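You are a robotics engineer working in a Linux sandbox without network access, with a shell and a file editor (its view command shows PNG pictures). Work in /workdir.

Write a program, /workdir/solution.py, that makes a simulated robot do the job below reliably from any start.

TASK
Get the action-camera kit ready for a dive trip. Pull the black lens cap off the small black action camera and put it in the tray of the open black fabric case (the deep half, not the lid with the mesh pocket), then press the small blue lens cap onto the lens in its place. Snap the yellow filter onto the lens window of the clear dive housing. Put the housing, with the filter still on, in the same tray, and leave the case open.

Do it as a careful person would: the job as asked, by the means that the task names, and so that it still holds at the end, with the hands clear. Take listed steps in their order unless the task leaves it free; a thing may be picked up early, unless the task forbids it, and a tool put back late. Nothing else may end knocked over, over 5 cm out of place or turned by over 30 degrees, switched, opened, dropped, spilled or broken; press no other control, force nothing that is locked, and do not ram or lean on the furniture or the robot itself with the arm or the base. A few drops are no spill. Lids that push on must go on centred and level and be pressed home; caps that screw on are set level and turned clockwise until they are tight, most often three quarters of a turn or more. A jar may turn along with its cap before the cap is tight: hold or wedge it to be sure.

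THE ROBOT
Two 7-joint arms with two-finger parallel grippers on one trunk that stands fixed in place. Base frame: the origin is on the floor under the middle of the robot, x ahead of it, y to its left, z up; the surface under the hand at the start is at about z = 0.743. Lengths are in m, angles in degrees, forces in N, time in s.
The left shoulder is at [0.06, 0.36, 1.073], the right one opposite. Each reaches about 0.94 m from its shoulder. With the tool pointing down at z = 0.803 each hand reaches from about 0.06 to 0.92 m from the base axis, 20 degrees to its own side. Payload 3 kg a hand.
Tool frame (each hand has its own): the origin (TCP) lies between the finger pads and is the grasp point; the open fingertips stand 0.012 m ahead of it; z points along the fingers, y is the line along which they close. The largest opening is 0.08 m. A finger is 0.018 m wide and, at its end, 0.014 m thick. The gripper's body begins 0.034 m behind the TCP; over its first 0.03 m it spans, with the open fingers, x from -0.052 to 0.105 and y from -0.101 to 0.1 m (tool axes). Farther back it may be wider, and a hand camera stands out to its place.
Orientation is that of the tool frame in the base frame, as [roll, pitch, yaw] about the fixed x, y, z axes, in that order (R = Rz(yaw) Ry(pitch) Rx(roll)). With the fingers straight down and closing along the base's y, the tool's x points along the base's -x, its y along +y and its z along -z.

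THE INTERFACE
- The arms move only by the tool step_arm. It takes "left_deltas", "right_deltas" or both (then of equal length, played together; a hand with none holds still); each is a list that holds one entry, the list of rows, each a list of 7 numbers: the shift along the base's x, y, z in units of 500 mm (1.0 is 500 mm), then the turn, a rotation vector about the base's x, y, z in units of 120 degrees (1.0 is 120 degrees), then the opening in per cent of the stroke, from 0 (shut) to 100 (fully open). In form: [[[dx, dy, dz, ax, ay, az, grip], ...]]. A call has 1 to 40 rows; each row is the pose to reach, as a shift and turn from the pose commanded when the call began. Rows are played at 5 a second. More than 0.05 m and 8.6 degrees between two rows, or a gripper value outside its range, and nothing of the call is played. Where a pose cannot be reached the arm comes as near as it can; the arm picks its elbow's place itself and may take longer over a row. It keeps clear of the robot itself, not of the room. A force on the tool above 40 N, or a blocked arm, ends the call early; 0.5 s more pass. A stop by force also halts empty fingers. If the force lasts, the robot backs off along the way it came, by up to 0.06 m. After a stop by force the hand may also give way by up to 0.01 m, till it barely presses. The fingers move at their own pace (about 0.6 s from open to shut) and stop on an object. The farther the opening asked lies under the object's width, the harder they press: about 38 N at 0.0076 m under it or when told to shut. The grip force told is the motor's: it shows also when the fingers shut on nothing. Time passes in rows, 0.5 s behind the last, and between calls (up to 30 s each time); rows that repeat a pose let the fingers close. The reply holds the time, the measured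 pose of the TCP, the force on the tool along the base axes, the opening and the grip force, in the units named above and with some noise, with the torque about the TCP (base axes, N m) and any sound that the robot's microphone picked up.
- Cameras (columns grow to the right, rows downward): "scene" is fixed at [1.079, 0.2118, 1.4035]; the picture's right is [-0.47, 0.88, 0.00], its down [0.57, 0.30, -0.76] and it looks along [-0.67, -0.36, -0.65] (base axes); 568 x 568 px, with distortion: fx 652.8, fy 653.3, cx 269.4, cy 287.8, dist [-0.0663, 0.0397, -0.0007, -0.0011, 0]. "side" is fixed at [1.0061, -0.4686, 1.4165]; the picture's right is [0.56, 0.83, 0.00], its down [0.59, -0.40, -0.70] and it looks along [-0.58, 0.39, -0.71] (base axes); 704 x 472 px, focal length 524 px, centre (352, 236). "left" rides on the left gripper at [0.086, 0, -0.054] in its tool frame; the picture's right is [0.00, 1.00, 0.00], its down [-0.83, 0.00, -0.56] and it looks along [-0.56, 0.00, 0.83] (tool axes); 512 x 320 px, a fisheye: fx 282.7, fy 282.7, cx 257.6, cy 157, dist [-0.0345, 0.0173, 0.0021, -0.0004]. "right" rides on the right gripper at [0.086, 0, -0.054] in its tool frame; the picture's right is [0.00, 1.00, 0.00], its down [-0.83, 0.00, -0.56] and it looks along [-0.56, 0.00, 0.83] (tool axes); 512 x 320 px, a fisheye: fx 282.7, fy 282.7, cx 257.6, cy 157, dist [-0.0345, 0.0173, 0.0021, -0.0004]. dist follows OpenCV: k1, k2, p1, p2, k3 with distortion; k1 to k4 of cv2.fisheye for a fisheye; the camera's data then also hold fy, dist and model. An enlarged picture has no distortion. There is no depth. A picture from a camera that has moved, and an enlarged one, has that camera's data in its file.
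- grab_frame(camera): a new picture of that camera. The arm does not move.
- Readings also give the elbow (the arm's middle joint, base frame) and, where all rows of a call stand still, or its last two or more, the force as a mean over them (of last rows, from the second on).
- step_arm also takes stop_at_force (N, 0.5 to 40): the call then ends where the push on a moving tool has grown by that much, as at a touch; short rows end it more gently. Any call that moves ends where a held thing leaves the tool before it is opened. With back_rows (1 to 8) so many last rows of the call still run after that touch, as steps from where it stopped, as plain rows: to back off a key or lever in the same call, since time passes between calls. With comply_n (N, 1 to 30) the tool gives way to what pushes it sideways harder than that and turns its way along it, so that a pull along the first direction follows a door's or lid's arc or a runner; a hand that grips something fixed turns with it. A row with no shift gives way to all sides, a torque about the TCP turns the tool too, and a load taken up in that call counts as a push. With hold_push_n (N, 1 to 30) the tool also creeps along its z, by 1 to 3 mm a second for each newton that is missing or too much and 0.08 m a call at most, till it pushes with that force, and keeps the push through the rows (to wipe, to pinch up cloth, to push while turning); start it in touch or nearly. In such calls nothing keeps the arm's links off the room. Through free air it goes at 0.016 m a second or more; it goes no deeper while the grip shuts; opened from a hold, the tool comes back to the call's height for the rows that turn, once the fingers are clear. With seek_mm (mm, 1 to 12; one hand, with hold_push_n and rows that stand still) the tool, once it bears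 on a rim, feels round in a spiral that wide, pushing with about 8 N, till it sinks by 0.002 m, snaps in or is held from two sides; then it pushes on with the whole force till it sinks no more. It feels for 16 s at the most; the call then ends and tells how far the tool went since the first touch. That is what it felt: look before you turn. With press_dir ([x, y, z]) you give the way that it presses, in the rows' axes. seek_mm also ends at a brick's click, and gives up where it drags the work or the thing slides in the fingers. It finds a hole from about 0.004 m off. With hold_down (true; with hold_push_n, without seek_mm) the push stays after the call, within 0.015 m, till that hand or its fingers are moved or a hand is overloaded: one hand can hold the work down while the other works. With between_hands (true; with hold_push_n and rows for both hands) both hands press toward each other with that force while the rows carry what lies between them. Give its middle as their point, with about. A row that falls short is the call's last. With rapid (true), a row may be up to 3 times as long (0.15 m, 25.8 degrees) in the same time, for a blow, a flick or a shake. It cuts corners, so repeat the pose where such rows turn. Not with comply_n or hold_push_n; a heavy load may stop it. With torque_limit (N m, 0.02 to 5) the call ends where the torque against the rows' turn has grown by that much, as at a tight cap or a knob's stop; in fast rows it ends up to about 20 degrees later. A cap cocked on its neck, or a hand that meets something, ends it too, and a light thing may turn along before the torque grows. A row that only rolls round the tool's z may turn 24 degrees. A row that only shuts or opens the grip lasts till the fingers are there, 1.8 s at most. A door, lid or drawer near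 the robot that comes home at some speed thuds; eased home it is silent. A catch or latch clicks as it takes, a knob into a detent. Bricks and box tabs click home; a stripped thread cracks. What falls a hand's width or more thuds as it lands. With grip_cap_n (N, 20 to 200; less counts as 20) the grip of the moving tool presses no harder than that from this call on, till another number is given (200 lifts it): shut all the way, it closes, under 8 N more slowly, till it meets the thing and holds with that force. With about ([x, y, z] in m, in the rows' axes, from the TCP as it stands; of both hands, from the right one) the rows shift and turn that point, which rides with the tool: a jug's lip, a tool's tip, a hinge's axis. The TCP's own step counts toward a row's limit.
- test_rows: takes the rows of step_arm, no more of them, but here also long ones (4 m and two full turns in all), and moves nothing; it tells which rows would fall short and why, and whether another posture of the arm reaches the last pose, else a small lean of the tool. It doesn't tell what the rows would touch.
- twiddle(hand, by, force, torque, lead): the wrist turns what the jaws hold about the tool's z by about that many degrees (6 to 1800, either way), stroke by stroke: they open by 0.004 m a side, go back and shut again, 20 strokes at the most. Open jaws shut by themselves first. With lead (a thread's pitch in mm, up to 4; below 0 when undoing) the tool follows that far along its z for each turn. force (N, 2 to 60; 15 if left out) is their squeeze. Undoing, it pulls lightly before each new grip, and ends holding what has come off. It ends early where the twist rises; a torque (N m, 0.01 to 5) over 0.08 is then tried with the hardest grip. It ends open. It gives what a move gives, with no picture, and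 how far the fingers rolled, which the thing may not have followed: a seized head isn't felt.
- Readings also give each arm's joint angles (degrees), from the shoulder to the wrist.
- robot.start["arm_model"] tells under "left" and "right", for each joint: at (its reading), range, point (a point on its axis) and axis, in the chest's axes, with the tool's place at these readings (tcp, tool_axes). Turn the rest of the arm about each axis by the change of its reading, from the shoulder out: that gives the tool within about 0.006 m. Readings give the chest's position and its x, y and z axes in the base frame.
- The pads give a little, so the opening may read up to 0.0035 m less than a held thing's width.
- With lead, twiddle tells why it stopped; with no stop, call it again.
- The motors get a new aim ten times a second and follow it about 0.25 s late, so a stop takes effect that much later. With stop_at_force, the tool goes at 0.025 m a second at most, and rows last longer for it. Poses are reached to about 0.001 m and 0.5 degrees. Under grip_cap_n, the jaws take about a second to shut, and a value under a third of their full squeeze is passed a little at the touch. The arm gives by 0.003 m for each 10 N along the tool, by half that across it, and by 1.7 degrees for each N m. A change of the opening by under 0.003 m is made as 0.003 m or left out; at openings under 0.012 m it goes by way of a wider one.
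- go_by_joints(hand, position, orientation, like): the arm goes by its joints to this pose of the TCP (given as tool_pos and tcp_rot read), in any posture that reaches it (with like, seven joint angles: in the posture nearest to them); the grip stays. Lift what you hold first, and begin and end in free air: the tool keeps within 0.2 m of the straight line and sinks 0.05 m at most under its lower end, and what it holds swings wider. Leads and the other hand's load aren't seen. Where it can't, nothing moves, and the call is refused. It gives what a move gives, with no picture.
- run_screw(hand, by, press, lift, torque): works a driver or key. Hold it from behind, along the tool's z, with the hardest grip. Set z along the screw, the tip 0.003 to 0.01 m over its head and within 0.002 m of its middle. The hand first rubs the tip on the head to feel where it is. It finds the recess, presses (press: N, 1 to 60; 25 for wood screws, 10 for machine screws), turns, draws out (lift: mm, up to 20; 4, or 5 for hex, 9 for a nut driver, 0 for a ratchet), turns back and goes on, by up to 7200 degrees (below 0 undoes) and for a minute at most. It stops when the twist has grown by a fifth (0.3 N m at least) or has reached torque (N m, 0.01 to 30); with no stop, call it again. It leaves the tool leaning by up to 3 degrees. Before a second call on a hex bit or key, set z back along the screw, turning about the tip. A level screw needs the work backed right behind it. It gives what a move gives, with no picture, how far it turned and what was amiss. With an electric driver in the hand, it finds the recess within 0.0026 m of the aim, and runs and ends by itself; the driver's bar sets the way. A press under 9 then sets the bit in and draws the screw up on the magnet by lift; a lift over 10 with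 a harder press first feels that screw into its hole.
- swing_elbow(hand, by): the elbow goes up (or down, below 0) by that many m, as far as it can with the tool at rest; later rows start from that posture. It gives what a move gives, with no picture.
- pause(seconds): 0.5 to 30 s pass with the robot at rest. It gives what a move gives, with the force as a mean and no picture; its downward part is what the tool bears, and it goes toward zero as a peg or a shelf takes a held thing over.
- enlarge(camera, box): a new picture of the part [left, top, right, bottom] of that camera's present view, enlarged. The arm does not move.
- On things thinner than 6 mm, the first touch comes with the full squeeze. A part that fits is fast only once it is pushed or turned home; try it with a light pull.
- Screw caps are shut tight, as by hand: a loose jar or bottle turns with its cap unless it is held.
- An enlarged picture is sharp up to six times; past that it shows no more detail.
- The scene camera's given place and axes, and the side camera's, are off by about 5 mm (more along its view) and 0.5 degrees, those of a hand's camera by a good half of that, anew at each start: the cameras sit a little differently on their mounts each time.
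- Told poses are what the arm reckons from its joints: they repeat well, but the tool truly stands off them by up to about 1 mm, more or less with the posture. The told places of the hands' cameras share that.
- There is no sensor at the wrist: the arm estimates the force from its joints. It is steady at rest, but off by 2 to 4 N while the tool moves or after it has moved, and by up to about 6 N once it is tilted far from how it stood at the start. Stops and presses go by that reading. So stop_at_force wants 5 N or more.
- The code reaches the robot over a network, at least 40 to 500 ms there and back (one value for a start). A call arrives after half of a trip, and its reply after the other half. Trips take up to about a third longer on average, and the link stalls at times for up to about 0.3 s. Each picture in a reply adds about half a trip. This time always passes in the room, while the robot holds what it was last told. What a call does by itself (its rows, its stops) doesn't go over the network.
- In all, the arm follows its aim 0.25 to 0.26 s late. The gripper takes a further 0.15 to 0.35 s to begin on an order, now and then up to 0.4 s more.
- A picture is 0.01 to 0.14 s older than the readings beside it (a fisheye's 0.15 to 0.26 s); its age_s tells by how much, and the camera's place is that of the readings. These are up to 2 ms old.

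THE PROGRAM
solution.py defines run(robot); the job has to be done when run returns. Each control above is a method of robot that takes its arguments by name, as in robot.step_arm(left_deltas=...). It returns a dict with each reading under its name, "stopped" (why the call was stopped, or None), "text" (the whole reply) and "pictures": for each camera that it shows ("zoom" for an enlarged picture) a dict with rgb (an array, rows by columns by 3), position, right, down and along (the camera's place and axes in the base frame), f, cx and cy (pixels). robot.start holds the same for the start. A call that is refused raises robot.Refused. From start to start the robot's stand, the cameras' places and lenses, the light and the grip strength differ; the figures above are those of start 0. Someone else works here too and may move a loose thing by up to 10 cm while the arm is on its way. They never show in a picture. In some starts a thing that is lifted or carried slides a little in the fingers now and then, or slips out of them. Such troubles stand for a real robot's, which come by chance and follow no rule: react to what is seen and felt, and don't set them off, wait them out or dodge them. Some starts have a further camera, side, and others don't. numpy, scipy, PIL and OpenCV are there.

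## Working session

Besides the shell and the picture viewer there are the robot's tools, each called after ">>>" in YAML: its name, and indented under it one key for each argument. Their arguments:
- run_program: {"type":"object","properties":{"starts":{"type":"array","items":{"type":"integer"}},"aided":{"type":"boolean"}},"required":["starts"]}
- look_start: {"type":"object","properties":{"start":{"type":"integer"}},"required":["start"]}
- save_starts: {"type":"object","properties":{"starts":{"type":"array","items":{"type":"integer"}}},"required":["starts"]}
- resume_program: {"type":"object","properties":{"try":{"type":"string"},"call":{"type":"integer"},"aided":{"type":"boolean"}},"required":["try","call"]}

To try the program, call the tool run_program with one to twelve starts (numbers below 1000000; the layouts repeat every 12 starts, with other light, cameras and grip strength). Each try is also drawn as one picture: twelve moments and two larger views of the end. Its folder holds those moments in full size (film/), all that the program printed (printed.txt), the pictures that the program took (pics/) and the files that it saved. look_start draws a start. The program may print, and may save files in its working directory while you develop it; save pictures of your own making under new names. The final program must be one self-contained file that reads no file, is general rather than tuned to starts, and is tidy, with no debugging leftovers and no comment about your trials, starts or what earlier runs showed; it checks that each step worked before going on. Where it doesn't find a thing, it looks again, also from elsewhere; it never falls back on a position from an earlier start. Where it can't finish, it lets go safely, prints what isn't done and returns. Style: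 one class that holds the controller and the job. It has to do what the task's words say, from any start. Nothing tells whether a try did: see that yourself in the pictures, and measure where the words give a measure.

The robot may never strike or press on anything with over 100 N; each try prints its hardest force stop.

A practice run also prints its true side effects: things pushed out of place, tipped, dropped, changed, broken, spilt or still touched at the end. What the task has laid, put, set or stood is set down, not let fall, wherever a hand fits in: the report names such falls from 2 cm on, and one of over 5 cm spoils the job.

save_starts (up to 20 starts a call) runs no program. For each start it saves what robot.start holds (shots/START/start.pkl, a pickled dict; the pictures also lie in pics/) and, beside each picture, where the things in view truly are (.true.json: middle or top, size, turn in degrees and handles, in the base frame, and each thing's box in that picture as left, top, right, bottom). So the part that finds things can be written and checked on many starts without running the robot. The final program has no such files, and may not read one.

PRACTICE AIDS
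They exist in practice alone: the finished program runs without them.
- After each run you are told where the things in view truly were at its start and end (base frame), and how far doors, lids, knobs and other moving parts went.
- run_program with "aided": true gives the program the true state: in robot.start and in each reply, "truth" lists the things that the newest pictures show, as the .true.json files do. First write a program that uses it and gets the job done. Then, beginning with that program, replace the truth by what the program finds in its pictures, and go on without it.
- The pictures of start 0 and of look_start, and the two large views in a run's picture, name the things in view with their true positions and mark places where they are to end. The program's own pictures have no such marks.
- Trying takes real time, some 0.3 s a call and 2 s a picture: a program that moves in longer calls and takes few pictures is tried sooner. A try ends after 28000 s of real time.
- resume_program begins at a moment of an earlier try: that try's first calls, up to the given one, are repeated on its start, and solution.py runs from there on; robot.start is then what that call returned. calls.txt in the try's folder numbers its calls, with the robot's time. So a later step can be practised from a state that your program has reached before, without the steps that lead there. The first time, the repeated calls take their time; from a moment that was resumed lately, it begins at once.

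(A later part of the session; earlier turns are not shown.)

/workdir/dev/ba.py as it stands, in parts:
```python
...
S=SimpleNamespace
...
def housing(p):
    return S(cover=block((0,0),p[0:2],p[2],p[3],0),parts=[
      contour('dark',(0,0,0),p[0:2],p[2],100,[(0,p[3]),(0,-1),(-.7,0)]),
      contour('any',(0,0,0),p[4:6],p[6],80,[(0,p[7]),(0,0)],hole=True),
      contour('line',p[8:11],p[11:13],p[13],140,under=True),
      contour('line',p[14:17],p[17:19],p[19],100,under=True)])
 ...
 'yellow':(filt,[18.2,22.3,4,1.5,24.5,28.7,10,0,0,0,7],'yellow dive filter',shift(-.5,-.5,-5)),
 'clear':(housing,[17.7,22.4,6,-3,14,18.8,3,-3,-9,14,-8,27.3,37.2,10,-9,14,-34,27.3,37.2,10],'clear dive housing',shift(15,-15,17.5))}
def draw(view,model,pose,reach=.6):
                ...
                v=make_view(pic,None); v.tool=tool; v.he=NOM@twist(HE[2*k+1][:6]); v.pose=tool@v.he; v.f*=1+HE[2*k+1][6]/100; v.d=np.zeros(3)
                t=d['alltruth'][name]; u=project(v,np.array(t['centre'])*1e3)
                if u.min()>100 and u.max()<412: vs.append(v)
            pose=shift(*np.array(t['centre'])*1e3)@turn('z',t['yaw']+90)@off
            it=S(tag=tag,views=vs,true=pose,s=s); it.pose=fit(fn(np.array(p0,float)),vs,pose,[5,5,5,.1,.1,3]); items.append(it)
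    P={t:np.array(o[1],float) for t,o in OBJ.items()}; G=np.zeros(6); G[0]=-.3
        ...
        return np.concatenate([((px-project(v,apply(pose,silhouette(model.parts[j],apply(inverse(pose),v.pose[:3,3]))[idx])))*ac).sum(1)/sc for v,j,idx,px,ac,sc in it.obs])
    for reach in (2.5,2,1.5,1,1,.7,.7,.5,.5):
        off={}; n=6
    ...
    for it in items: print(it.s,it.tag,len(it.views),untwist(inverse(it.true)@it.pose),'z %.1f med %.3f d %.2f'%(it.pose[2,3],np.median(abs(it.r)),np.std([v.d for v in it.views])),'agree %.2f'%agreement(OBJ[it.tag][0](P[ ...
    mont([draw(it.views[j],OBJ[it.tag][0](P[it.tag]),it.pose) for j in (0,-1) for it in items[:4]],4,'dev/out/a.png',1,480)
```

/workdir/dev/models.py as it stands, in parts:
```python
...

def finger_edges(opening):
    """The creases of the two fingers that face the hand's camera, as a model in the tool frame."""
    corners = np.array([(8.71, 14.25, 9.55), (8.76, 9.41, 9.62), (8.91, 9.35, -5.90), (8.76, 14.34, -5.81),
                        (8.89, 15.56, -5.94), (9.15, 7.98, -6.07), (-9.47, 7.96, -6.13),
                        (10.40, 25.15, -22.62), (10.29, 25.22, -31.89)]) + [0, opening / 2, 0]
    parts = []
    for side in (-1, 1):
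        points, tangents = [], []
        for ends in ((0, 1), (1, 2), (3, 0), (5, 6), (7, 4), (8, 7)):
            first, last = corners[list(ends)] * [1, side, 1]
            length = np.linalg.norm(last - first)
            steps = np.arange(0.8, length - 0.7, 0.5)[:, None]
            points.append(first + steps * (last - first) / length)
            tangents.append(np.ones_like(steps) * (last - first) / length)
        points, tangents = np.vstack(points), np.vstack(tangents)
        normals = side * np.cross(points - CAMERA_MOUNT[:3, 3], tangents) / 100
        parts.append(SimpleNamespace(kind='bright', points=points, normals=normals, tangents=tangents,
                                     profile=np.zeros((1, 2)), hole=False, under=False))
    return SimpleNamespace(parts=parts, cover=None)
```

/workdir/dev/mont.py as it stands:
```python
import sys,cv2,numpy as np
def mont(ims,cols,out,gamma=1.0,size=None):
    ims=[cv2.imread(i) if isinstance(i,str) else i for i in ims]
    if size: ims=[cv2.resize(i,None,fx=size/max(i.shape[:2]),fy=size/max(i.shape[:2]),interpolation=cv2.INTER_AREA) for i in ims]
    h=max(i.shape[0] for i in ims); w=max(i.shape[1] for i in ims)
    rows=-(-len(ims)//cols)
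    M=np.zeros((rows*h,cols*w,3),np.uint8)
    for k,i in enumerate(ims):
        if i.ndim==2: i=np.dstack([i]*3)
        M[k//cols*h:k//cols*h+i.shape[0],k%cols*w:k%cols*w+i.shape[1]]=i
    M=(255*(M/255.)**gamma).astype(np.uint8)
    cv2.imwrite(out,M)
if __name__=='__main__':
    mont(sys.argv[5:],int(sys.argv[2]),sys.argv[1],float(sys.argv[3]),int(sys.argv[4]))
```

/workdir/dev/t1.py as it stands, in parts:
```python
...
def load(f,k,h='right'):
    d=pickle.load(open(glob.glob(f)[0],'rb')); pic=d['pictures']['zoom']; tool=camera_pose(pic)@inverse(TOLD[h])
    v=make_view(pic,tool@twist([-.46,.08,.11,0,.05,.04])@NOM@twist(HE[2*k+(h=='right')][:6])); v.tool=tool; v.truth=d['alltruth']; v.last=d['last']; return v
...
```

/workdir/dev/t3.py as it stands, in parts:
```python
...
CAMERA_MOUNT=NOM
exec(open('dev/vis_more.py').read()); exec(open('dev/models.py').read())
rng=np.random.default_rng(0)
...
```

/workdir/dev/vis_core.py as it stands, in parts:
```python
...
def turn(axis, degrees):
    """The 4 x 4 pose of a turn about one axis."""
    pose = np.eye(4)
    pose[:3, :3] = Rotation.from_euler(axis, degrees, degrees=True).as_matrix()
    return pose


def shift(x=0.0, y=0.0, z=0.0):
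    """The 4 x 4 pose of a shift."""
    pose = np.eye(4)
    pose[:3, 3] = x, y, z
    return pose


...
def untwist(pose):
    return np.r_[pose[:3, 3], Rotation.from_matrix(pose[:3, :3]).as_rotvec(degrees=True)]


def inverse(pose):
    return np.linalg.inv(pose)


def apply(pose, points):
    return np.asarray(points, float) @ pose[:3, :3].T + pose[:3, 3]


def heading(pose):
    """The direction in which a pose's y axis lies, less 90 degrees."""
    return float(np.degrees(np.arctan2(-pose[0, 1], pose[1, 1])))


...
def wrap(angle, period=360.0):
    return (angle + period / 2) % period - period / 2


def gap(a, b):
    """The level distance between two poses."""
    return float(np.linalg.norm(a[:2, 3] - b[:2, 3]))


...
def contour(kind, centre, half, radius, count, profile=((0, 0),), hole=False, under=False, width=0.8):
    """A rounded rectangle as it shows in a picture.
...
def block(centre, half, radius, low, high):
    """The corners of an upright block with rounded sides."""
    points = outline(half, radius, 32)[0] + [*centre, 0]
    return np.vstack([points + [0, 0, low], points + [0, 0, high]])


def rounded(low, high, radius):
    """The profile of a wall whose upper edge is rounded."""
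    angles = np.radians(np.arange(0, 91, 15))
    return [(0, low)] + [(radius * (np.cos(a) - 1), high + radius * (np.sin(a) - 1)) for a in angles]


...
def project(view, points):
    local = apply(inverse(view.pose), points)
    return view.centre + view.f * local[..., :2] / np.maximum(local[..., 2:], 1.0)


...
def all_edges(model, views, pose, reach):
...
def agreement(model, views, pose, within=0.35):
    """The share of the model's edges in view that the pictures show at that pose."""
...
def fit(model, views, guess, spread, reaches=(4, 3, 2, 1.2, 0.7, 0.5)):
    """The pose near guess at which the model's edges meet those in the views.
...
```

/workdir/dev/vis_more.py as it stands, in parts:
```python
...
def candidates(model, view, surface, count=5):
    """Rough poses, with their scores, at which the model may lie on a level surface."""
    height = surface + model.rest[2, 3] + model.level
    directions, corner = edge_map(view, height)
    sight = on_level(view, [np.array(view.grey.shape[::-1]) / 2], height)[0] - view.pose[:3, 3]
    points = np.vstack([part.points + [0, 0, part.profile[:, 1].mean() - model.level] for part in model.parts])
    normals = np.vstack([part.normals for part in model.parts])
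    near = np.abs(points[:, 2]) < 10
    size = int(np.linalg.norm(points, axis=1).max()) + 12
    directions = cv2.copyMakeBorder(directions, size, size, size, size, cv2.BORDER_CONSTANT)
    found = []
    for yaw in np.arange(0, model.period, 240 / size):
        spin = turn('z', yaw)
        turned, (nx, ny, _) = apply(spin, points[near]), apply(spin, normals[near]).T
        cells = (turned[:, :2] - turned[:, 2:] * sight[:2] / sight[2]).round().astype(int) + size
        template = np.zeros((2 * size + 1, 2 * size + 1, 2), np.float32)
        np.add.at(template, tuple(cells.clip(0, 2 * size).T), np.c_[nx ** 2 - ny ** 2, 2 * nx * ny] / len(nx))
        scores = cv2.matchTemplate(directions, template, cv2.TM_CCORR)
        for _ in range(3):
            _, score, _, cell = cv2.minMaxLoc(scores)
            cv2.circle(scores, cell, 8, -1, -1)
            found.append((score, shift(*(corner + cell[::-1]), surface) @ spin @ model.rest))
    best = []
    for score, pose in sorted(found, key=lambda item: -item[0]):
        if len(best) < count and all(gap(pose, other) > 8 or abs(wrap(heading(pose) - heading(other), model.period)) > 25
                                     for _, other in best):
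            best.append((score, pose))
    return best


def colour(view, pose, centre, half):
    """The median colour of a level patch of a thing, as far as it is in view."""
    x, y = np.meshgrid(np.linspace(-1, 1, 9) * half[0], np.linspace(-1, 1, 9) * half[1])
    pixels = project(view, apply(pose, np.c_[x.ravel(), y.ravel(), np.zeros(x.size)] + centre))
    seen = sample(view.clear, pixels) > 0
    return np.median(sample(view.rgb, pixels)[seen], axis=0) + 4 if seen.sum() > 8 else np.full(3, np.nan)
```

View /workdir/dev/out/a.png

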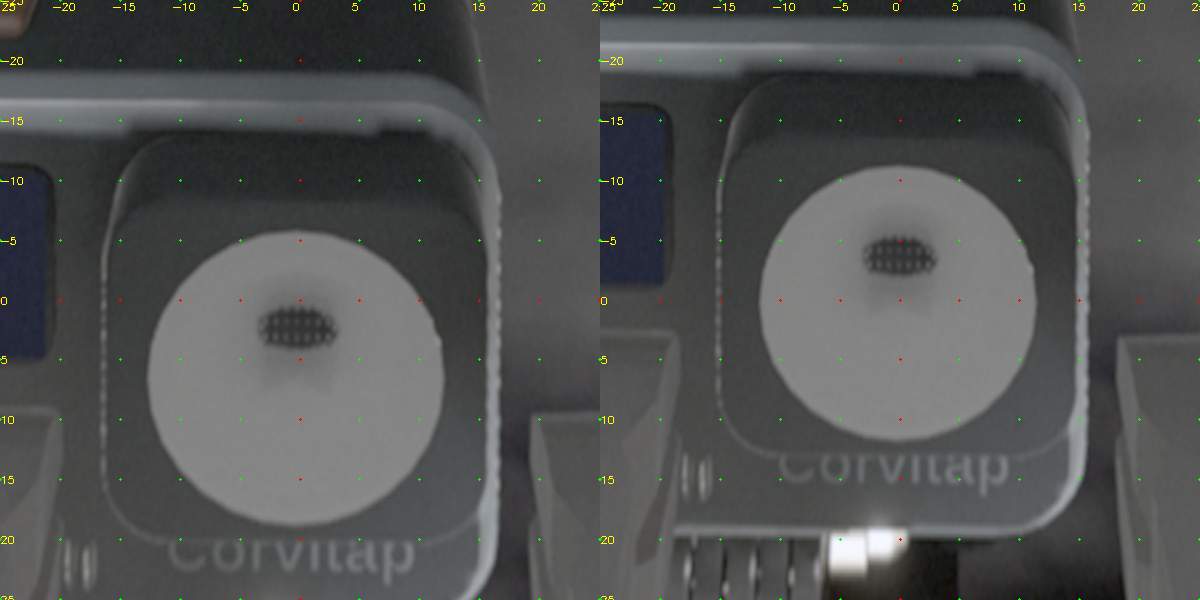

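```bash
cd /workdir && python3 - <<'EOF'
core=open('dev/vis_core.py').read(); more=open('dev/vis_more.py').read(); models=open('dev/models.py').read()
more=more.replace("""        if len(best) < count and all(gap(pose, other) > 8 or abs(wrap(heading(pose) - heading(other), model.period)) > 25
                                     for _, other in best):
            best.append((score, pose))""","""        fresh = all(gap(pose, other) > 8 or abs(wrap(heading(pose) - heading(other), model.period)) > 25
                    for _, other in best)
        if len(best) < count and fresh and model.tone(view, pose):
            best.append((score, pose))""")
more+='''

def detect(model, views, surface, slack):
    """The pose at which one of the views shows the thing best, within slack mm of a level surface."""
    rough = [(score, pose, view) for view in views for score, pose in candidates(model, view, surface)]
    best, best_merit = None, 0.0
    for score, guess, view in sorted(rough, key=lambda item: -item[0])[:8]:
        pose = fit(model, [view], guess, (9, 9, slack / 2, 1, 1, 5))
        share = agreement(model, [view], pose)
        if share > model.sure and abs(pose[2, 3] - guess[2, 3]) < slack and share + score > best_merit:
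            best, best_merit = pose, share + score
    return best
'''
models=models.replace('''def finger_edges''','''HANDS = ('left', 'right')
SIDE = {'left': 1, 'right': -1}
DOWN = turn('y', 180)
CAMERA_MOUNT = shift(85.5, 0, -55) @ turn('y', -34.27) @ turn('z', 90)
TIP = 12.0


def finger_edges''')
models+='''

def finger_bodies(opening):
    """The corners of the convex pieces of the two fingers, in the tool frame."""
    sections = [(11, 9, 0, 14.3), (-6, 9.5, 0, 15.5), (-6, 9.5, 7, 15.5), (-23, 11, 10, 25.2), (-40, 11, 10, 25.2)]
    return [np.array([(sign * x, side * (opening / 2 + y), z) for z, x, *faces in piece
                      for y in faces for sign in (-1, 1)])
            for side in (-1, 1) for piece in (sections[:2], sections[2:])]


def hand_points(opening):
    """Points on the fingers and on the fronts of the gripper's body and camera, in the tool frame."""
    fingers = [(x, side * (opening / 2 + y), z) for side in (-1, 1) for x in (-9, 0, 9)
               for y, z in ((0, TIP), (7, TIP), (14.3, TIP), (16, -6), (21, -14), (25.2, -23))]
    body = [(x, y, z) for x, z in ((-30, -50), (-20, -34), (20, -34), (30, -50)) for y in range(-100, 101, 20)]
    camera = [(x, y, z) for x, z in ((72, -48), (88, -42), (104, -42)) for y in (-20, 0, 20)]
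    return np.array(fingers + body + camera, float)


def overreach(hand, tool):
    """By how many mm a tool pose takes the wrist beyond its comfortable distance from the shoulder."""
    x, y, z = apply(inverse(tool), (60, 360 * SIDE[hand], 1073))
    return float(np.hypot(np.hypot(x, y) - 88, z + 207) - 708)


def pinch(spin, tilt, height):
    """A tool pose in a thing's frame, with the lowest edge of the fingertips at that height."""
    return (shift(z=height) @ turn('z', spin) @ shift(x=-min(tilt, 9) * 4 / 9) @ turn('y', -tilt)
            @ DOWN @ shift(-min(tilt, 9), 0, -TIP))


# ---------------------------------------------------------------- the things

def model(parts, box=None, rest=np.eye(4), level=0.0, period=360, cover=None, sure=0.5, tone=lambda view, pose: True):
    """What is known of a thing's shape.

    box holds the corners of the room that it takes up, rest is its pose on a level
    surface, level the height of its main contours, period the turn after which it looks
    the same, sure the share of its edges that must be seen and tone a test of its colours.
    """
    return SimpleNamespace(parts=parts, box=np.array(box, float), rest=rest, level=level, period=period,
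                           cover=cover, sure=sure, tone=tone)


def is_blue(view, pose):
    red, _, blue = colour(view, pose, (0, 0, 7), (10, 10))
    return blue > 1.4 * red + 8


def is_black(view, pose):
    rgb = colour(view, pose, (0, 0, 7), (10, 10))
    return rgb.max() < 1.3 * rgb.min() + 6 and rgb.mean() < 1.5 * np.median(view.grey) + 15


def is_yellow(view, pose):
    red, green, blue = colour(view, pose, (0, 0, 9), (12, 16))
    return min(red, green) > 1.15 * blue + 10 and green > 0.7 * red


def is_beside_lid(view, pose):
    return colour(view, pose, (105, 0, -5), (20, 40)).mean() > 2 * colour(view, pose, (0, 0, 0), (35, 50)).mean()


def blue_cap(half=(16.23, 17.68)):
    return model([contour('blue', (0, 0, 0), half, 8.0, 100, rounded(0, 6.94, 1.83))],
                 box=CAP_BOX, level=4, period=180, sure=0.6, tone=is_blue)


CAP_BOX = [(-16.5, -18, 0), (16.5, 18, 7)]
LENS = (-6.96, 15.4)
LENS_GLASS = model([contour('any', (*LENS, 5.7), (11.5, 11.5), 11.5, 64)])
THINGS = {
    'filter': model([contour('bright', (0, 0, 0), (18.63, 22.91), 5.0, 120, [(0, 8.5), (1.5, 10)], hole=True)],
                    box=[(-24.3, -28.9, 0), (24.3, 28.9, 10)], level=9, period=180, sure=0.6, tone=is_yellow),
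    'housing': model([contour('dark', (0, 0, 0), (18.19, 22.89), 6.8, 100, [(0, -3), (0, -1), (-0.7, 0)]),
                      contour('any', (0, 0, 0), (13.86, 18.91), 3.6, 80, [(0, -3), (0, 0)], hole=True),
                      contour('line', (-9.18, 13.88, -6.36), (27.32, 37.29), 9.8, 140, under=True),
                      contour('line', (-8.81, 14.22, -32.5), (26.98, 37.03), 9.1, 100, under=True)],
                     box=[(-63, -28, -37.4), (26, 58, 0)], rest=shift(z=37.4), level=-5,
                     cover=block((0, 0), (18.19, 22.89), 6.8, -3, 0)),
    'camera': model([contour('line', (0, 0, -1.5), (21.84, 31.78), 6.9, 120, under=True, width=1.4),
                     contour('dark', (-9.5, -17.63, 0), (7.77, 11.83), 0.6, 64, under=True),
                     contour('line', (11.08, -21.1, 0.76), (2.13, 2.13), 2.13, 20, under=True, width=0.6)],
                    box=[(-24, -36, -27), (60, 34, 6)], rest=shift(z=27) @ turn('y', -4.5),
                    cover=block(LENS, (15.8, 17.3), 7.5, 0, 6.6)),
    'case': model([contour('dark', (0, 0, 0), (52, 71.5), 17, 160),
                   contour('line', (0, 0, 0), (58.5, 78), 24, 160, width=2.0)],
                  box=[(-62, -81, -34), (186, 81, 2)], rest=shift(z=34), sure=0.3, tone=is_beside_lid),
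    'blue cap': blue_cap(),
    'black cap': model([contour('any', (0, 0, 0), (16.0, 17.5), 7.7, 100, rounded(0.3, 6.8, 1.5))],
                       box=CAP_BOX, level=4, period=180, tone=is_black),
}
SEATS = {'camera': shift(*LENS, 0.0), 'housing': shift(z=-6.0)}
TRAY_FLOOR = 5.0
CAP_IN_TRAY = shift(-30, -27)
HOUSING_IN_TRAY = shift(21, 10)


def room(points, pose, box):
    """The least distance of some points from a box at that pose, below zero inside it."""
    local = apply(inverse(pose), points)
    return float(np.maximum(box[0] - local, local - box[1]).max(axis=1).min())
'''
open('dev/lib.py','w').write(core+more+models)
EOF
cat > dev/t5.py <<'EOF'
import t1,time,glob
from lib import *
np.set_printoptions(suppress=True,precision=2,linewidth=150)
for k,s in enumerate((0,1,3)):
  for tag,name,tn in (('black','camera','action camera'),('blue','blue cap','blue lens cap'),('clear','housing','clear dive housing'),('yellow','filter','yellow dive filter'),('tray','case','black storage case tray')):
    fs=sorted(glob.glob(f'runs/007_start{s}/d*zoom_right_{tag}.pkl'))
    for f in (fs[-1:] if tag=='tray' else fs[:4]):
        v=t1.load(f,k); t=v.truth[tn]; table=v.truth['black storage case tray']['top'][2]*1e3-5
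        t0=time.time(); m=THINGS[name]; c=candidates(m,v,743); p=detect(m,[v],743,25)
        T=shift(*np.array(t.get('centre',t.get('top')))*1e3)@turn('z',t['yaw']+90)
        print(s,name,np.array([x[0] for x in c]),None if p is None else (untwist(inverse(T)@p),round(agreement(m,[v],p),2),round(p[2,3]-m.rest[2,3]-table,1)),'%.1fs'%(time.time()-t0))
EOF
python3 dev/t5.py; python3 dev/ba.py | head -6
```

```text
0 camera [0.68 0.5  0.38 0.33 0.32] (array([-1.6 , -0.55, 10.34, -0.39, -4.47,  0.38]), 0.92, np.float64(0.3)) 0.6s
0 camera [0.68 0.42 0.31 0.29 0.29] (array([-1.81, -0.11,  9.57, -0.13, -4.68,  0.45]), 0.91, np.float64(-0.4)) 0.5s
0 camera [0.67 0.39 0.35 0.35 0.3 ] (array([-1.62, -0.14,  9.36, -0.07, -4.47,  0.52]), 0.88, np.float64(-0.6)) 0.6s
0 camera [0.59 0.39 0.3  0.28 0.28] (array([-2.52,  0.22,  8.8 ,  0.47, -4.55,  0.49]), 0.96, np.float64(-1.2)) 0.6s
0 blue cap [0.74 0.65 0.32 0.32 0.32] (array([-0.72, -1.33, -5.01, -0.16,  0.18,  0.4 ]), 1.0, np.float64(-1.0)) 0.2s
0 blue cap [0.73 0.65 0.33 0.32 0.32] (array([-0.74, -1.4 , -5.08, -0.15,  0.2 ,  0.29]), 1.0, np.float64(-1.1)) 0.2s
0 blue cap [0.73 0.65 0.32 0.32 0.32] (array([-0.74, -1.39, -5.07, -0.16,  0.19,  0.3 ]), 0.99, np.float64(-1.1)) 0.2s
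0 blue cap [0.93 0.82 0.4  0.39 0.34] (array([-0.62, -1.  , -4.75,  0.  , -0.04,  0.3 ]), 1.0, np.float64(-0.7)) 0.2s
0 housing [0.7  0.43 0.38 0.38 0.34] (array([ 16.89, -14.27,  13.67,  -0.04,   0.21,   0.35]), 0.7, np.float64(-0.7)) 1.4s
0 housing [0.69 0.43 0.39 0.38 0.35] (array([ 16.78, -14.29,  13.68,  -0.04,   0.21,   0.34]), 0.69, np.float64(-0.7)) 1.4s
0 housing [0.7  0.43 0.38 0.38 0.34] (array([ 16.8 , -14.28,  13.68,  -0.05,   0.2 ,   0.34]), 0.7, np.float64(-0.7)) 1.4s
0 housing [0.64 0.46 0.42 0.39 0.37] (array([ 17.37, -14.09,  13.65,  -0.1 ,  -0.  ,   0.33]), 0.83, np.float64(-0.7)) 1.2s
0 filter [0.33 0.25 0.21 0.2  0.19] (array([  -1.59,   -1.6 ,    2.42,    0.06,   -0.03, -179.65]), 0.94, np.float64(7.4)) 0.2s
0 filter [0.32 0.25 0.21 0.2  0.2 ] (array([  -1.59,   -1.59,    2.46,    0.06,   -0.03, -179.65]), 0.91, np.float64(7.5)) 0.2s
0 filter [0.32 0.25 0.2  0.2  0.19] (array([-1.61, -1.6 ,  2.52, -0.02, -0.03,  0.37]), 0.91, np.float64(7.5)) 0.2s
0 filter [0.95 0.51 0.48 0.48 0.41] (array([  -0.52,   -0.86,   -5.64,    0.21,   -0.24, -179.69]), 1.0, np.float64(-0.6)) 0.2s
0 case [0.71 0.71 0.54 0.54 0.49] (array([-0.39, -1.44, 32.46, -0.03, -0.96,  0.55]), 0.6, np.float64(3.5)) 3.0s
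1 camera [0.65 0.43 0.3  0.3  0.29] (array([-1.94, -0.67, 10.33, -0.25, -4.64, -0.27]), 0.99, np.float64(0.3)) 0.6s
1 camera [0.63 0.38 0.27 0.27 0.27] (array([-1.41, -0.33, 10.13, -0.12, -4.62, -0.18]), 0.93, np.float64(0.1)) 0.5s
1 camera [0.64 0.39 0.38 0.29 0.27] (array([-1.92,  0.45,  9.41,  0.07, -4.46, -0.05]), 0.9, np.float64(-0.6)) 0.6s
1 camera [0.57 0.34 0.27 0.27 0.25] (array([-2.43,  0.38,  9.19,  0.53, -4.55, -0.32]), 0.96, np.float64(-0.8)) 0.6s
1 blue cap [0.58 0.52 0.32 0.3  0.29] (array([ 0.4 , -0.03, -3.03, -0.05, -0.  , -0.32]), 0.99, np.float64(1.0)) 0.2s
1 blue cap [0.59 0.52 0.32 0.29 0.29] (array([ 0.29, -0.1 , -3.45, -0.07,  0.01, -0.37]), 0.99, np.float64(0.5)) 0.2s
1 blue cap [0.59 0.52 0.31 0.29 0.29] (array([ 0.3 , -0.1 , -3.47, -0.07,  0.03, -0.38]), 0.99, np.float64(0.5)) 0.2s
1 blue cap [0.79 0.78 0.38 0.35 0.32] (array([ 0.26,  0.08, -3.66,  0.04, -0.04, -0.36]), 0.99, np.float64(0.3)) 0.2s
1 housing [0.6  0.43 0.34 0.33 0.32] (array([ 17.03, -14.76,  15.05,   0.09,   0.18,  -0.31]), 0.66, np.float64(0.6)) 1.2s
1 housing [0.6  0.43 0.33 0.33 0.32] (array([ 17.04, -14.73,  15.01,   0.09,   0.18,  -0.31]), 0.67, np.float64(0.6)) 1.2s
1 housing [0.6  0.43 0.34 0.33 0.32] (array([ 17.04, -14.75,  15.01,   0.09,   0.18,  -0.33]), 0.68, np.float64(0.6)) 1.2s
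1 housing [0.55 0.42 0.38 0.37 0.37] (array([ 20.16, -17.3 ,  20.03,  -0.02,   1.26,  -0.39]), 0.64, np.float64(5.6)) 1.1s
1 filter [0.28 0.26 0.19 0.18 0.15] (array([ -1.13,  -6.31,   2.87,  -0.03,  -0.01, 179.56]), 0.79, np.float64(7.9)) 0.2s
1 filter [0.31 0.26 0.18 0.14 0.12] (array([ -1.26, -10.45,   1.18,   0.04,   0.  ,  89.67]), 0.77, np.float64(6.2)) 0.2s
1 filter [0.31 0.26 0.18 0.18 0.15] (array([ -1.19, -10.43,   1.03,   0.04,   0.02,  89.66]), 0.74, np.float64(6.0)) 0.2s
1 filter [0.84 0.42 0.42 0.38 0.36] (array([ -0.55,  -0.32,  -4.36,  -0.2 ,   0.01, 179.65]), 1.0, np.float64(0.6)) 0.2s
1 case [0.6  0.6  0.45 0.45 0.44] (array([ 5.4 , -6.92, 42.56, -0.98,  0.38,  0.19]), 0.45, np.float64(13.6)) 2.9s
3 camera [0.68 0.44 0.32 0.32 0.32] (array([-1.8 , -0.14,  9.89, -0.3 , -4.53, -0.16]), 0.95, np.float64(-0.1)) 0.6s
3 camera [0.66 0.39 0.29 0.28 0.28] (array([-1.54, -0.39,  9.02, -0.38, -4.6 , -0.28]), 0.92, np.float64(-1.0)) 0.5s
3 camera [0.65 0.42 0.39 0.28 0.28] (array([-1.64,  0.3 ,  8.79, -0.09, -4.51,  0.  ]), 0.92, np.float64(-1.2)) 0.6s
3 camera [0.57 0.35 0.28 0.28 0.28] (array([-2.34, -0.02,  8.43,  0.54, -4.5 , -0.26]), 0.96, np.float64(-1.6)) 0.6s
3 blue cap [0.72 0.66 0.4  0.35 0.27] (array([ -0.37,  -0.28,  -3.34,   0.24,   0.09, 179.75]), 1.0, np.float64(-0.3)) 0.2s
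3 blue cap [0.71 0.66 0.4  0.34 0.27] (array([ -0.36,  -0.29,  -3.31,   0.22,   0.08, 179.75]), 0.99, np.float64(-0.3)) 0.2s
3 blue cap [0.71 0.65 0.4  0.35 0.27] (array([ -0.36,  -0.3 ,  -3.33,   0.23,   0.09, 179.76]), 1.0, np.float64(-0.3)) 0.2s
3 blue cap [0.81 0.8  0.4  0.39 0.37] (array([ -0.59,  -0.12,  -3.2 ,  -0.13,  -0.11, 179.63]), 0.99, np.float64(-0.2)) 0.2s
3 housing [0.64 0.44 0.36 0.35 0.34] (array([ 16.51, -14.57,  15.58,   0.13,   0.22,  -0.12]), 0.7, np.float64(0.2)) 1.3s
3 housing [0.64 0.44 0.36 0.35 0.35] (array([ 16.52, -14.59,  15.59,   0.13,   0.21,  -0.13]), 0.7, np.float64(0.2)) 1.3s
3 housing [0.64 0.44 0.36 0.35 0.34] (array([ 16.51, -14.58,  15.58,   0.13,   0.21,  -0.12]), 0.7, np.float64(0.2)) 1.5s
3 housing [0.55 0.43 0.41 0.38 0.36] (array([ 20.51, -17.67,  20.55,   0.05,   2.21,  -0.22]), 0.58, np.float64(5.2)) 1.3s
3 filter [0.3  0.22 0.21 0.19 0.19] None 0.2s
3 filter [0.32 0.3  0.21 0.2  0.19] None 0.2s
3 filter [0.32 0.3  0.21 0.2  0.19] None 0.2s
3 filter [0.86 0.46 0.45 0.41 0.38] (array([ -0.3 ,  -0.81,  -5.  ,  -0.2 ,   0.09, 179.76]), 1.0, np.float64(-0.0)) 0.2s
3 case [0.65 0.65 0.54 0.54 0.46] (array([ 1.12, -6.83, 35.02,  1.18, -0.35,  0.11]), 0.48, np.float64(6.0)) 3.1s
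G [-0.46  0.08  0.11 -0.01  0.05  0.04]
black [ 21.84  31.78   6.89  -1.51  -9.5  -17.63   7.77  11.83  11.08 -21.1    0.76   2.13  -6.96  15.47  15.79  17.34   7.5    6.62  -0.24   0.71]
blue [16.23 17.68  8.03  6.94  1.83]
yellow [18.63 22.91  5.04  1.5  24.29 28.89 10.29 -2.16  0.19 -0.04  8.89]
clear [ 18.19  22.89   6.81  -0.8   13.86  18.91   3.61  -1.32  -9.18  13.88  -6.36  27.32  37.29   9.77  -8.81  14.22 -32.53  26.98  37.03   9.14]
0 black 5 [ 1.96  0.36 -0.48 -0.4  -0.47  0.44] z 769.9 med 0.050 d 0.16 agree 0.92
```

```bash
cd /workdir && cat > dev/t6.py <<'EOF'
import t1,glob
from lib import *
from mont import mont
np.set_printoptions(suppress=True,precision=2,linewidth=150)
m=t1.housing(np.array([18.19,22.89,6.81,-0.8,13.86,18.91,3.61,-1.32,-9.18,13.88,-6.36,27.32,37.29,9.77,-8.81,14.22,-32.53,26.98,37.03,9.14]))
vs=[t1.load(f,0) for f in ('runs/007_start0/d021*','runs/007_start0/d023*','runs/007_start0/d024*','runs/002_start0/d014*')]
t=vs[0].truth['clear dive housing']; T=shift(*np.array(t['centre'])*1e3)@turn('z',t['yaw']+90)@shift(17,-14.3,14)
p=fit(m,vs,T,[2,2,2,1,1,1],(1,.7,.5))
ims=[]
for v in vs:
    c=project(v,p[:3,3]); r=170; k=4
    M=np.array([[k/2,0,-(c[0]-r)*k/2],[0,k/2,-(c[1]-r)*k/2]])
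    im=cv2.warpAffine((255*(v.rgb[...,::-1].clip(0,255)/255)**.55).astype(np.uint8),M,(r*k,r*k),flags=cv2.INTER_CUBIC)
    for e in all_edges(m,[v],p,.5):
        for u,f in zip(project(v,apply(p,e.points))[::2],e.found[::2]): cv2.circle(im,tuple((M@[*u,1]).round().astype(int)),1,(0,255,0) if f else (0,0,255),-1)
    ims.append(im)
mont(ims,2,'dev/out/a.png')
EOF
python3 dev/t6.py
```

```text
(no output)
```

View /workdir/dev/out/a.png

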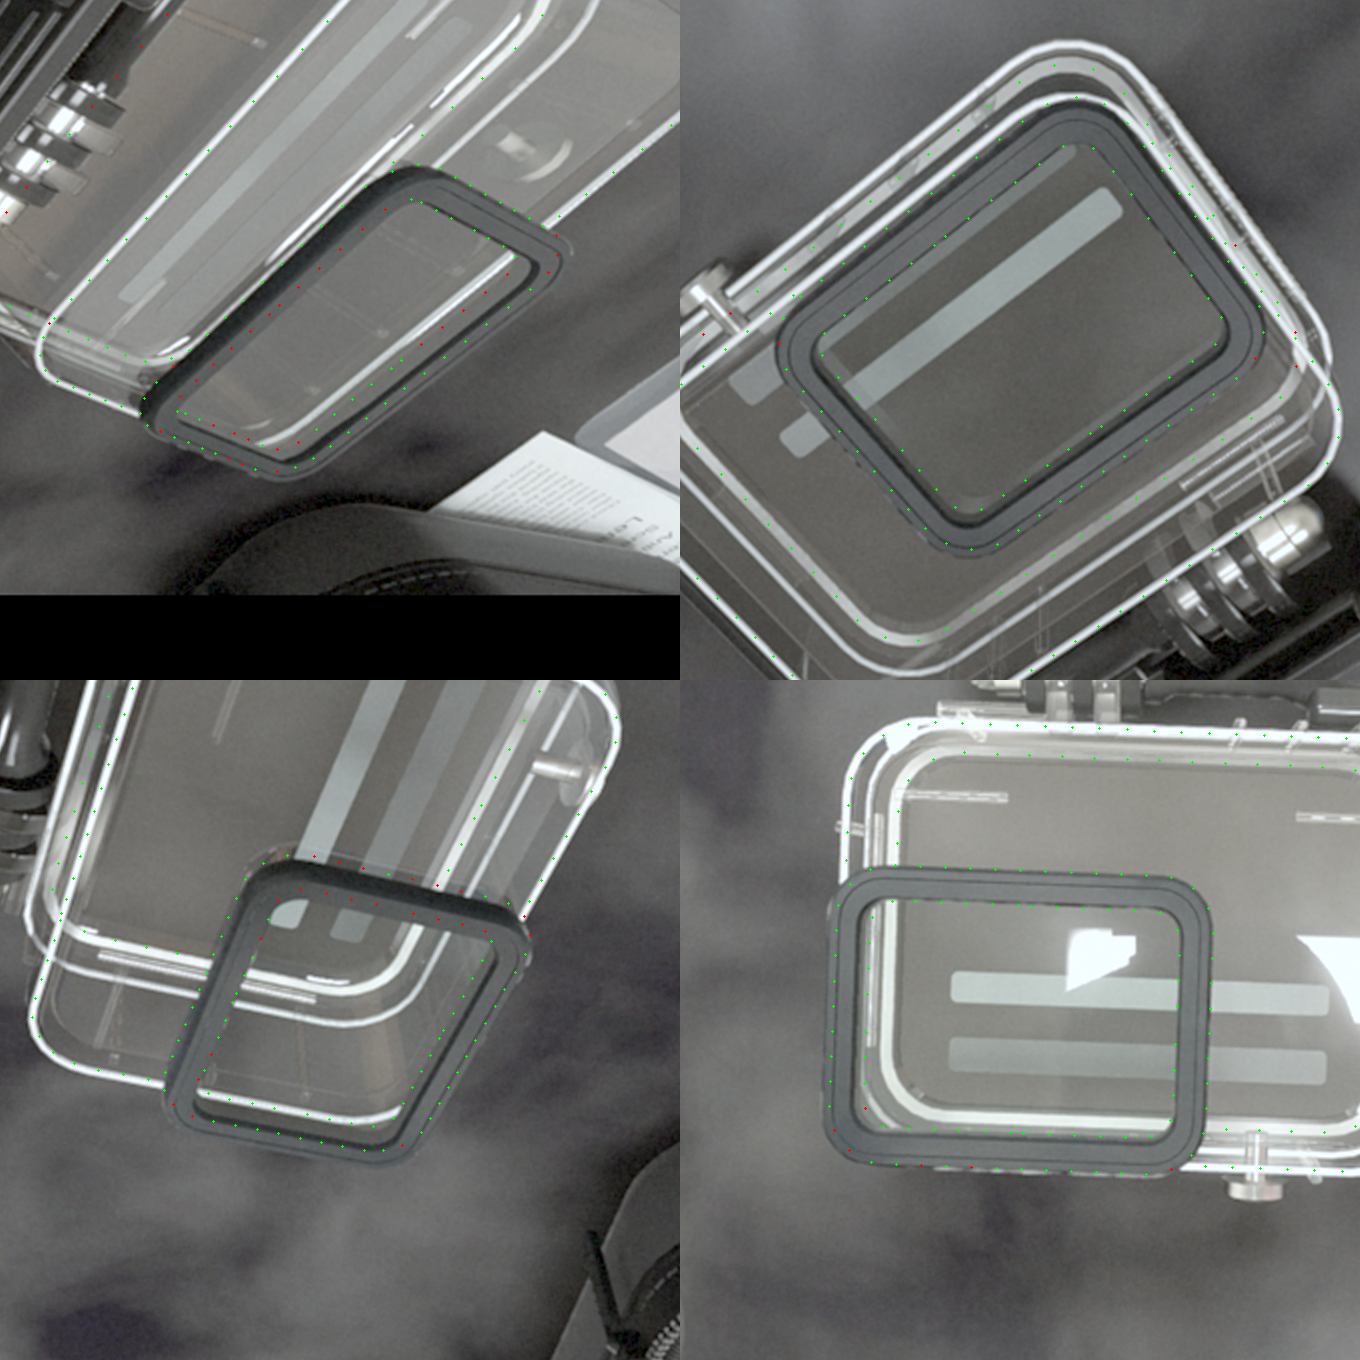

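```bash
cd /workdir && python3 - <<'EOF'
s=open('dev/ba.py').read()
s=s.replace("""'clear':(housing,[17.7,22.4,6,-3,14,18.8,3,-3,-9,14,-8,27.3,37.2,10,-9,14,-34,27.3,37.2,10],'clear dive housing',shift(15,-15,17.5))}""",
"""'clear':(housing,[18.2,22.9,6.8,-3.4,13.9,18.9,3.6,-3.6,-9.1,13.9,-9,27.3,37.3,9.8,-8.9,14.1,-35.1,27,37,9.1],'clear dive housing',shift(17,-14.3,17.3)),
 'tray':(lambda p:S(cover=None,parts=[contour('dark',(0,0,0),p[0:2],p[2],160,[(0,p[7]),(0,0)],hole=True),contour('line',(0,0,p[6]),p[3:5],p[5],160,width=2.0)]),[52,71.5,17,58.5,78,24,-1,-1],'black storage case tray',shift(0,0,29))}""")
s=s.replace("[(0,p[3]),(0,-1),(-.7,0)]","[(0,p[3]),(0,-.5),(-.4,0)]")
s=s.replace("t=d['alltruth'][name];","t=d['alltruth'][name]; t.setdefault('centre',t.get('top'));")
s=s.replace("for j in (0,-1) for it in items[:4]],4,'dev/out/a.png',1,480)","for j in (0,-1) for it in items[3:5]],2,'dev/out/a.png',1,600)")
s=s.replace("[5,5,5,.1,.1,3]); items","[3,3,.3,.1,.1,3],(2,1.5,1)); items").replace("for reach in (2.5,2,1.5,1,1,.7,.7,.5,.5)","for reach in (1.5,1.5,1,1,.7,.7,.5,.5)")
open('dev/ba.py','w').write(s)
EOF
python3 dev/ba.py
```

```text
G [-0.42  0.14  0.14  0.01  0.03  0.01]
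black [ 21.84  31.78   6.89  -1.49  -9.5  -17.63   7.77  11.83  11.08 -21.11   0.77   2.13  -6.95  15.48  16.04  17.59   7.78   6.96   0.45   1.22]
blue [16.23 17.68  8.03  6.94  1.82]
yellow [18.64 22.92  5.05  1.5  24.39 28.91 10.37 -1.79  0.16 -0.04  8.85]
clear [ 17.98  22.99   6.67  -2.5   13.89  19.05   3.31  -3.04  -9.    13.98  -8.    27.32  37.31   9.83  -9.    14.41 -33.89  26.67  36.98   8.81]
tray [51.45 71.64 17.66 57.87 77.87 23.58  0.78 -0.58]
0 black 5 [ 1.96  0.38 -0.51 -0.39 -0.48  0.48] z 769.9 med 0.051 d 0.16 agree 0.91
0 blue 5 [-0.36 -0.89 -0.59 -0.11 -0.12  0.33] z 742.9 med 0.023 d 0.24 agree 1.00
0 yellow 4 [ 0.24  0.13  0.25 -0.11 -0.01  0.36] z 743.3 med 0.036 d 0.40 agree 0.87
0 clear 5 [ 0.02 -0.01 -1.43 -0.22 -0.1   0.31] z 781.9 med 0.057 d 0.23 agree 0.83
0 tray 2 [ 0.67  2.1  -1.98 -0.14 -0.51  0.52] z 775.0 med 0.187 d 0.23 agree 0.42
1 black 4 [ 1.92  0.38 -0.11 -0.37 -0.59 -0.18] z 761.3 med 0.058 d 0.27 agree 0.94
1 blue 3 [ 0.25 -0.06  0.33 -0.05  0.   -0.37] z 734.8 med 0.016 d 0.10 agree 0.99
1 yellow 2 [-0.09  0.03  0.66  0.07 -0.11 -0.35] z 734.7 med 0.016 d 0.08 agree 0.83
1 clear 3 [-0.13 -0.24 -0.71 -0.   -0.1  -0.37] z 773.6 med 0.060 d 0.11 agree 0.83
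1 tray 1 [-0.13 -1.39  1.64 -2.01  1.32  1.08] z 769.6 med 0.299 d 0.00 agree 0.37
3 black 4 [ 1.95  0.33 -0.67 -0.39 -0.52 -0.15] z 761.7 med 0.053 d 0.15 agree 0.94
3 blue 3 [-0.44 -0.21  0.7  -0.19 -0.03 -0.2 ] z 735.2 med 0.022 d 0.11 agree 1.00
3 yellow 2 [ 0.42 -0.28  0.31 -0.02 -0.06 -0.18] z 735.3 med 0.020 d 0.12 agree 0.83
3 clear 3 [-0.46 -0.18 -0.19 -0.03 -0.07 -0.21] z 774.1 med 0.047 d 0.14 agree 0.81
3 tray 1 [ 0.89 -1.52 -2.02 -0.08 -0.15  0.06] z 767.0 med 0.108 d 0.00 agree 0.45
```

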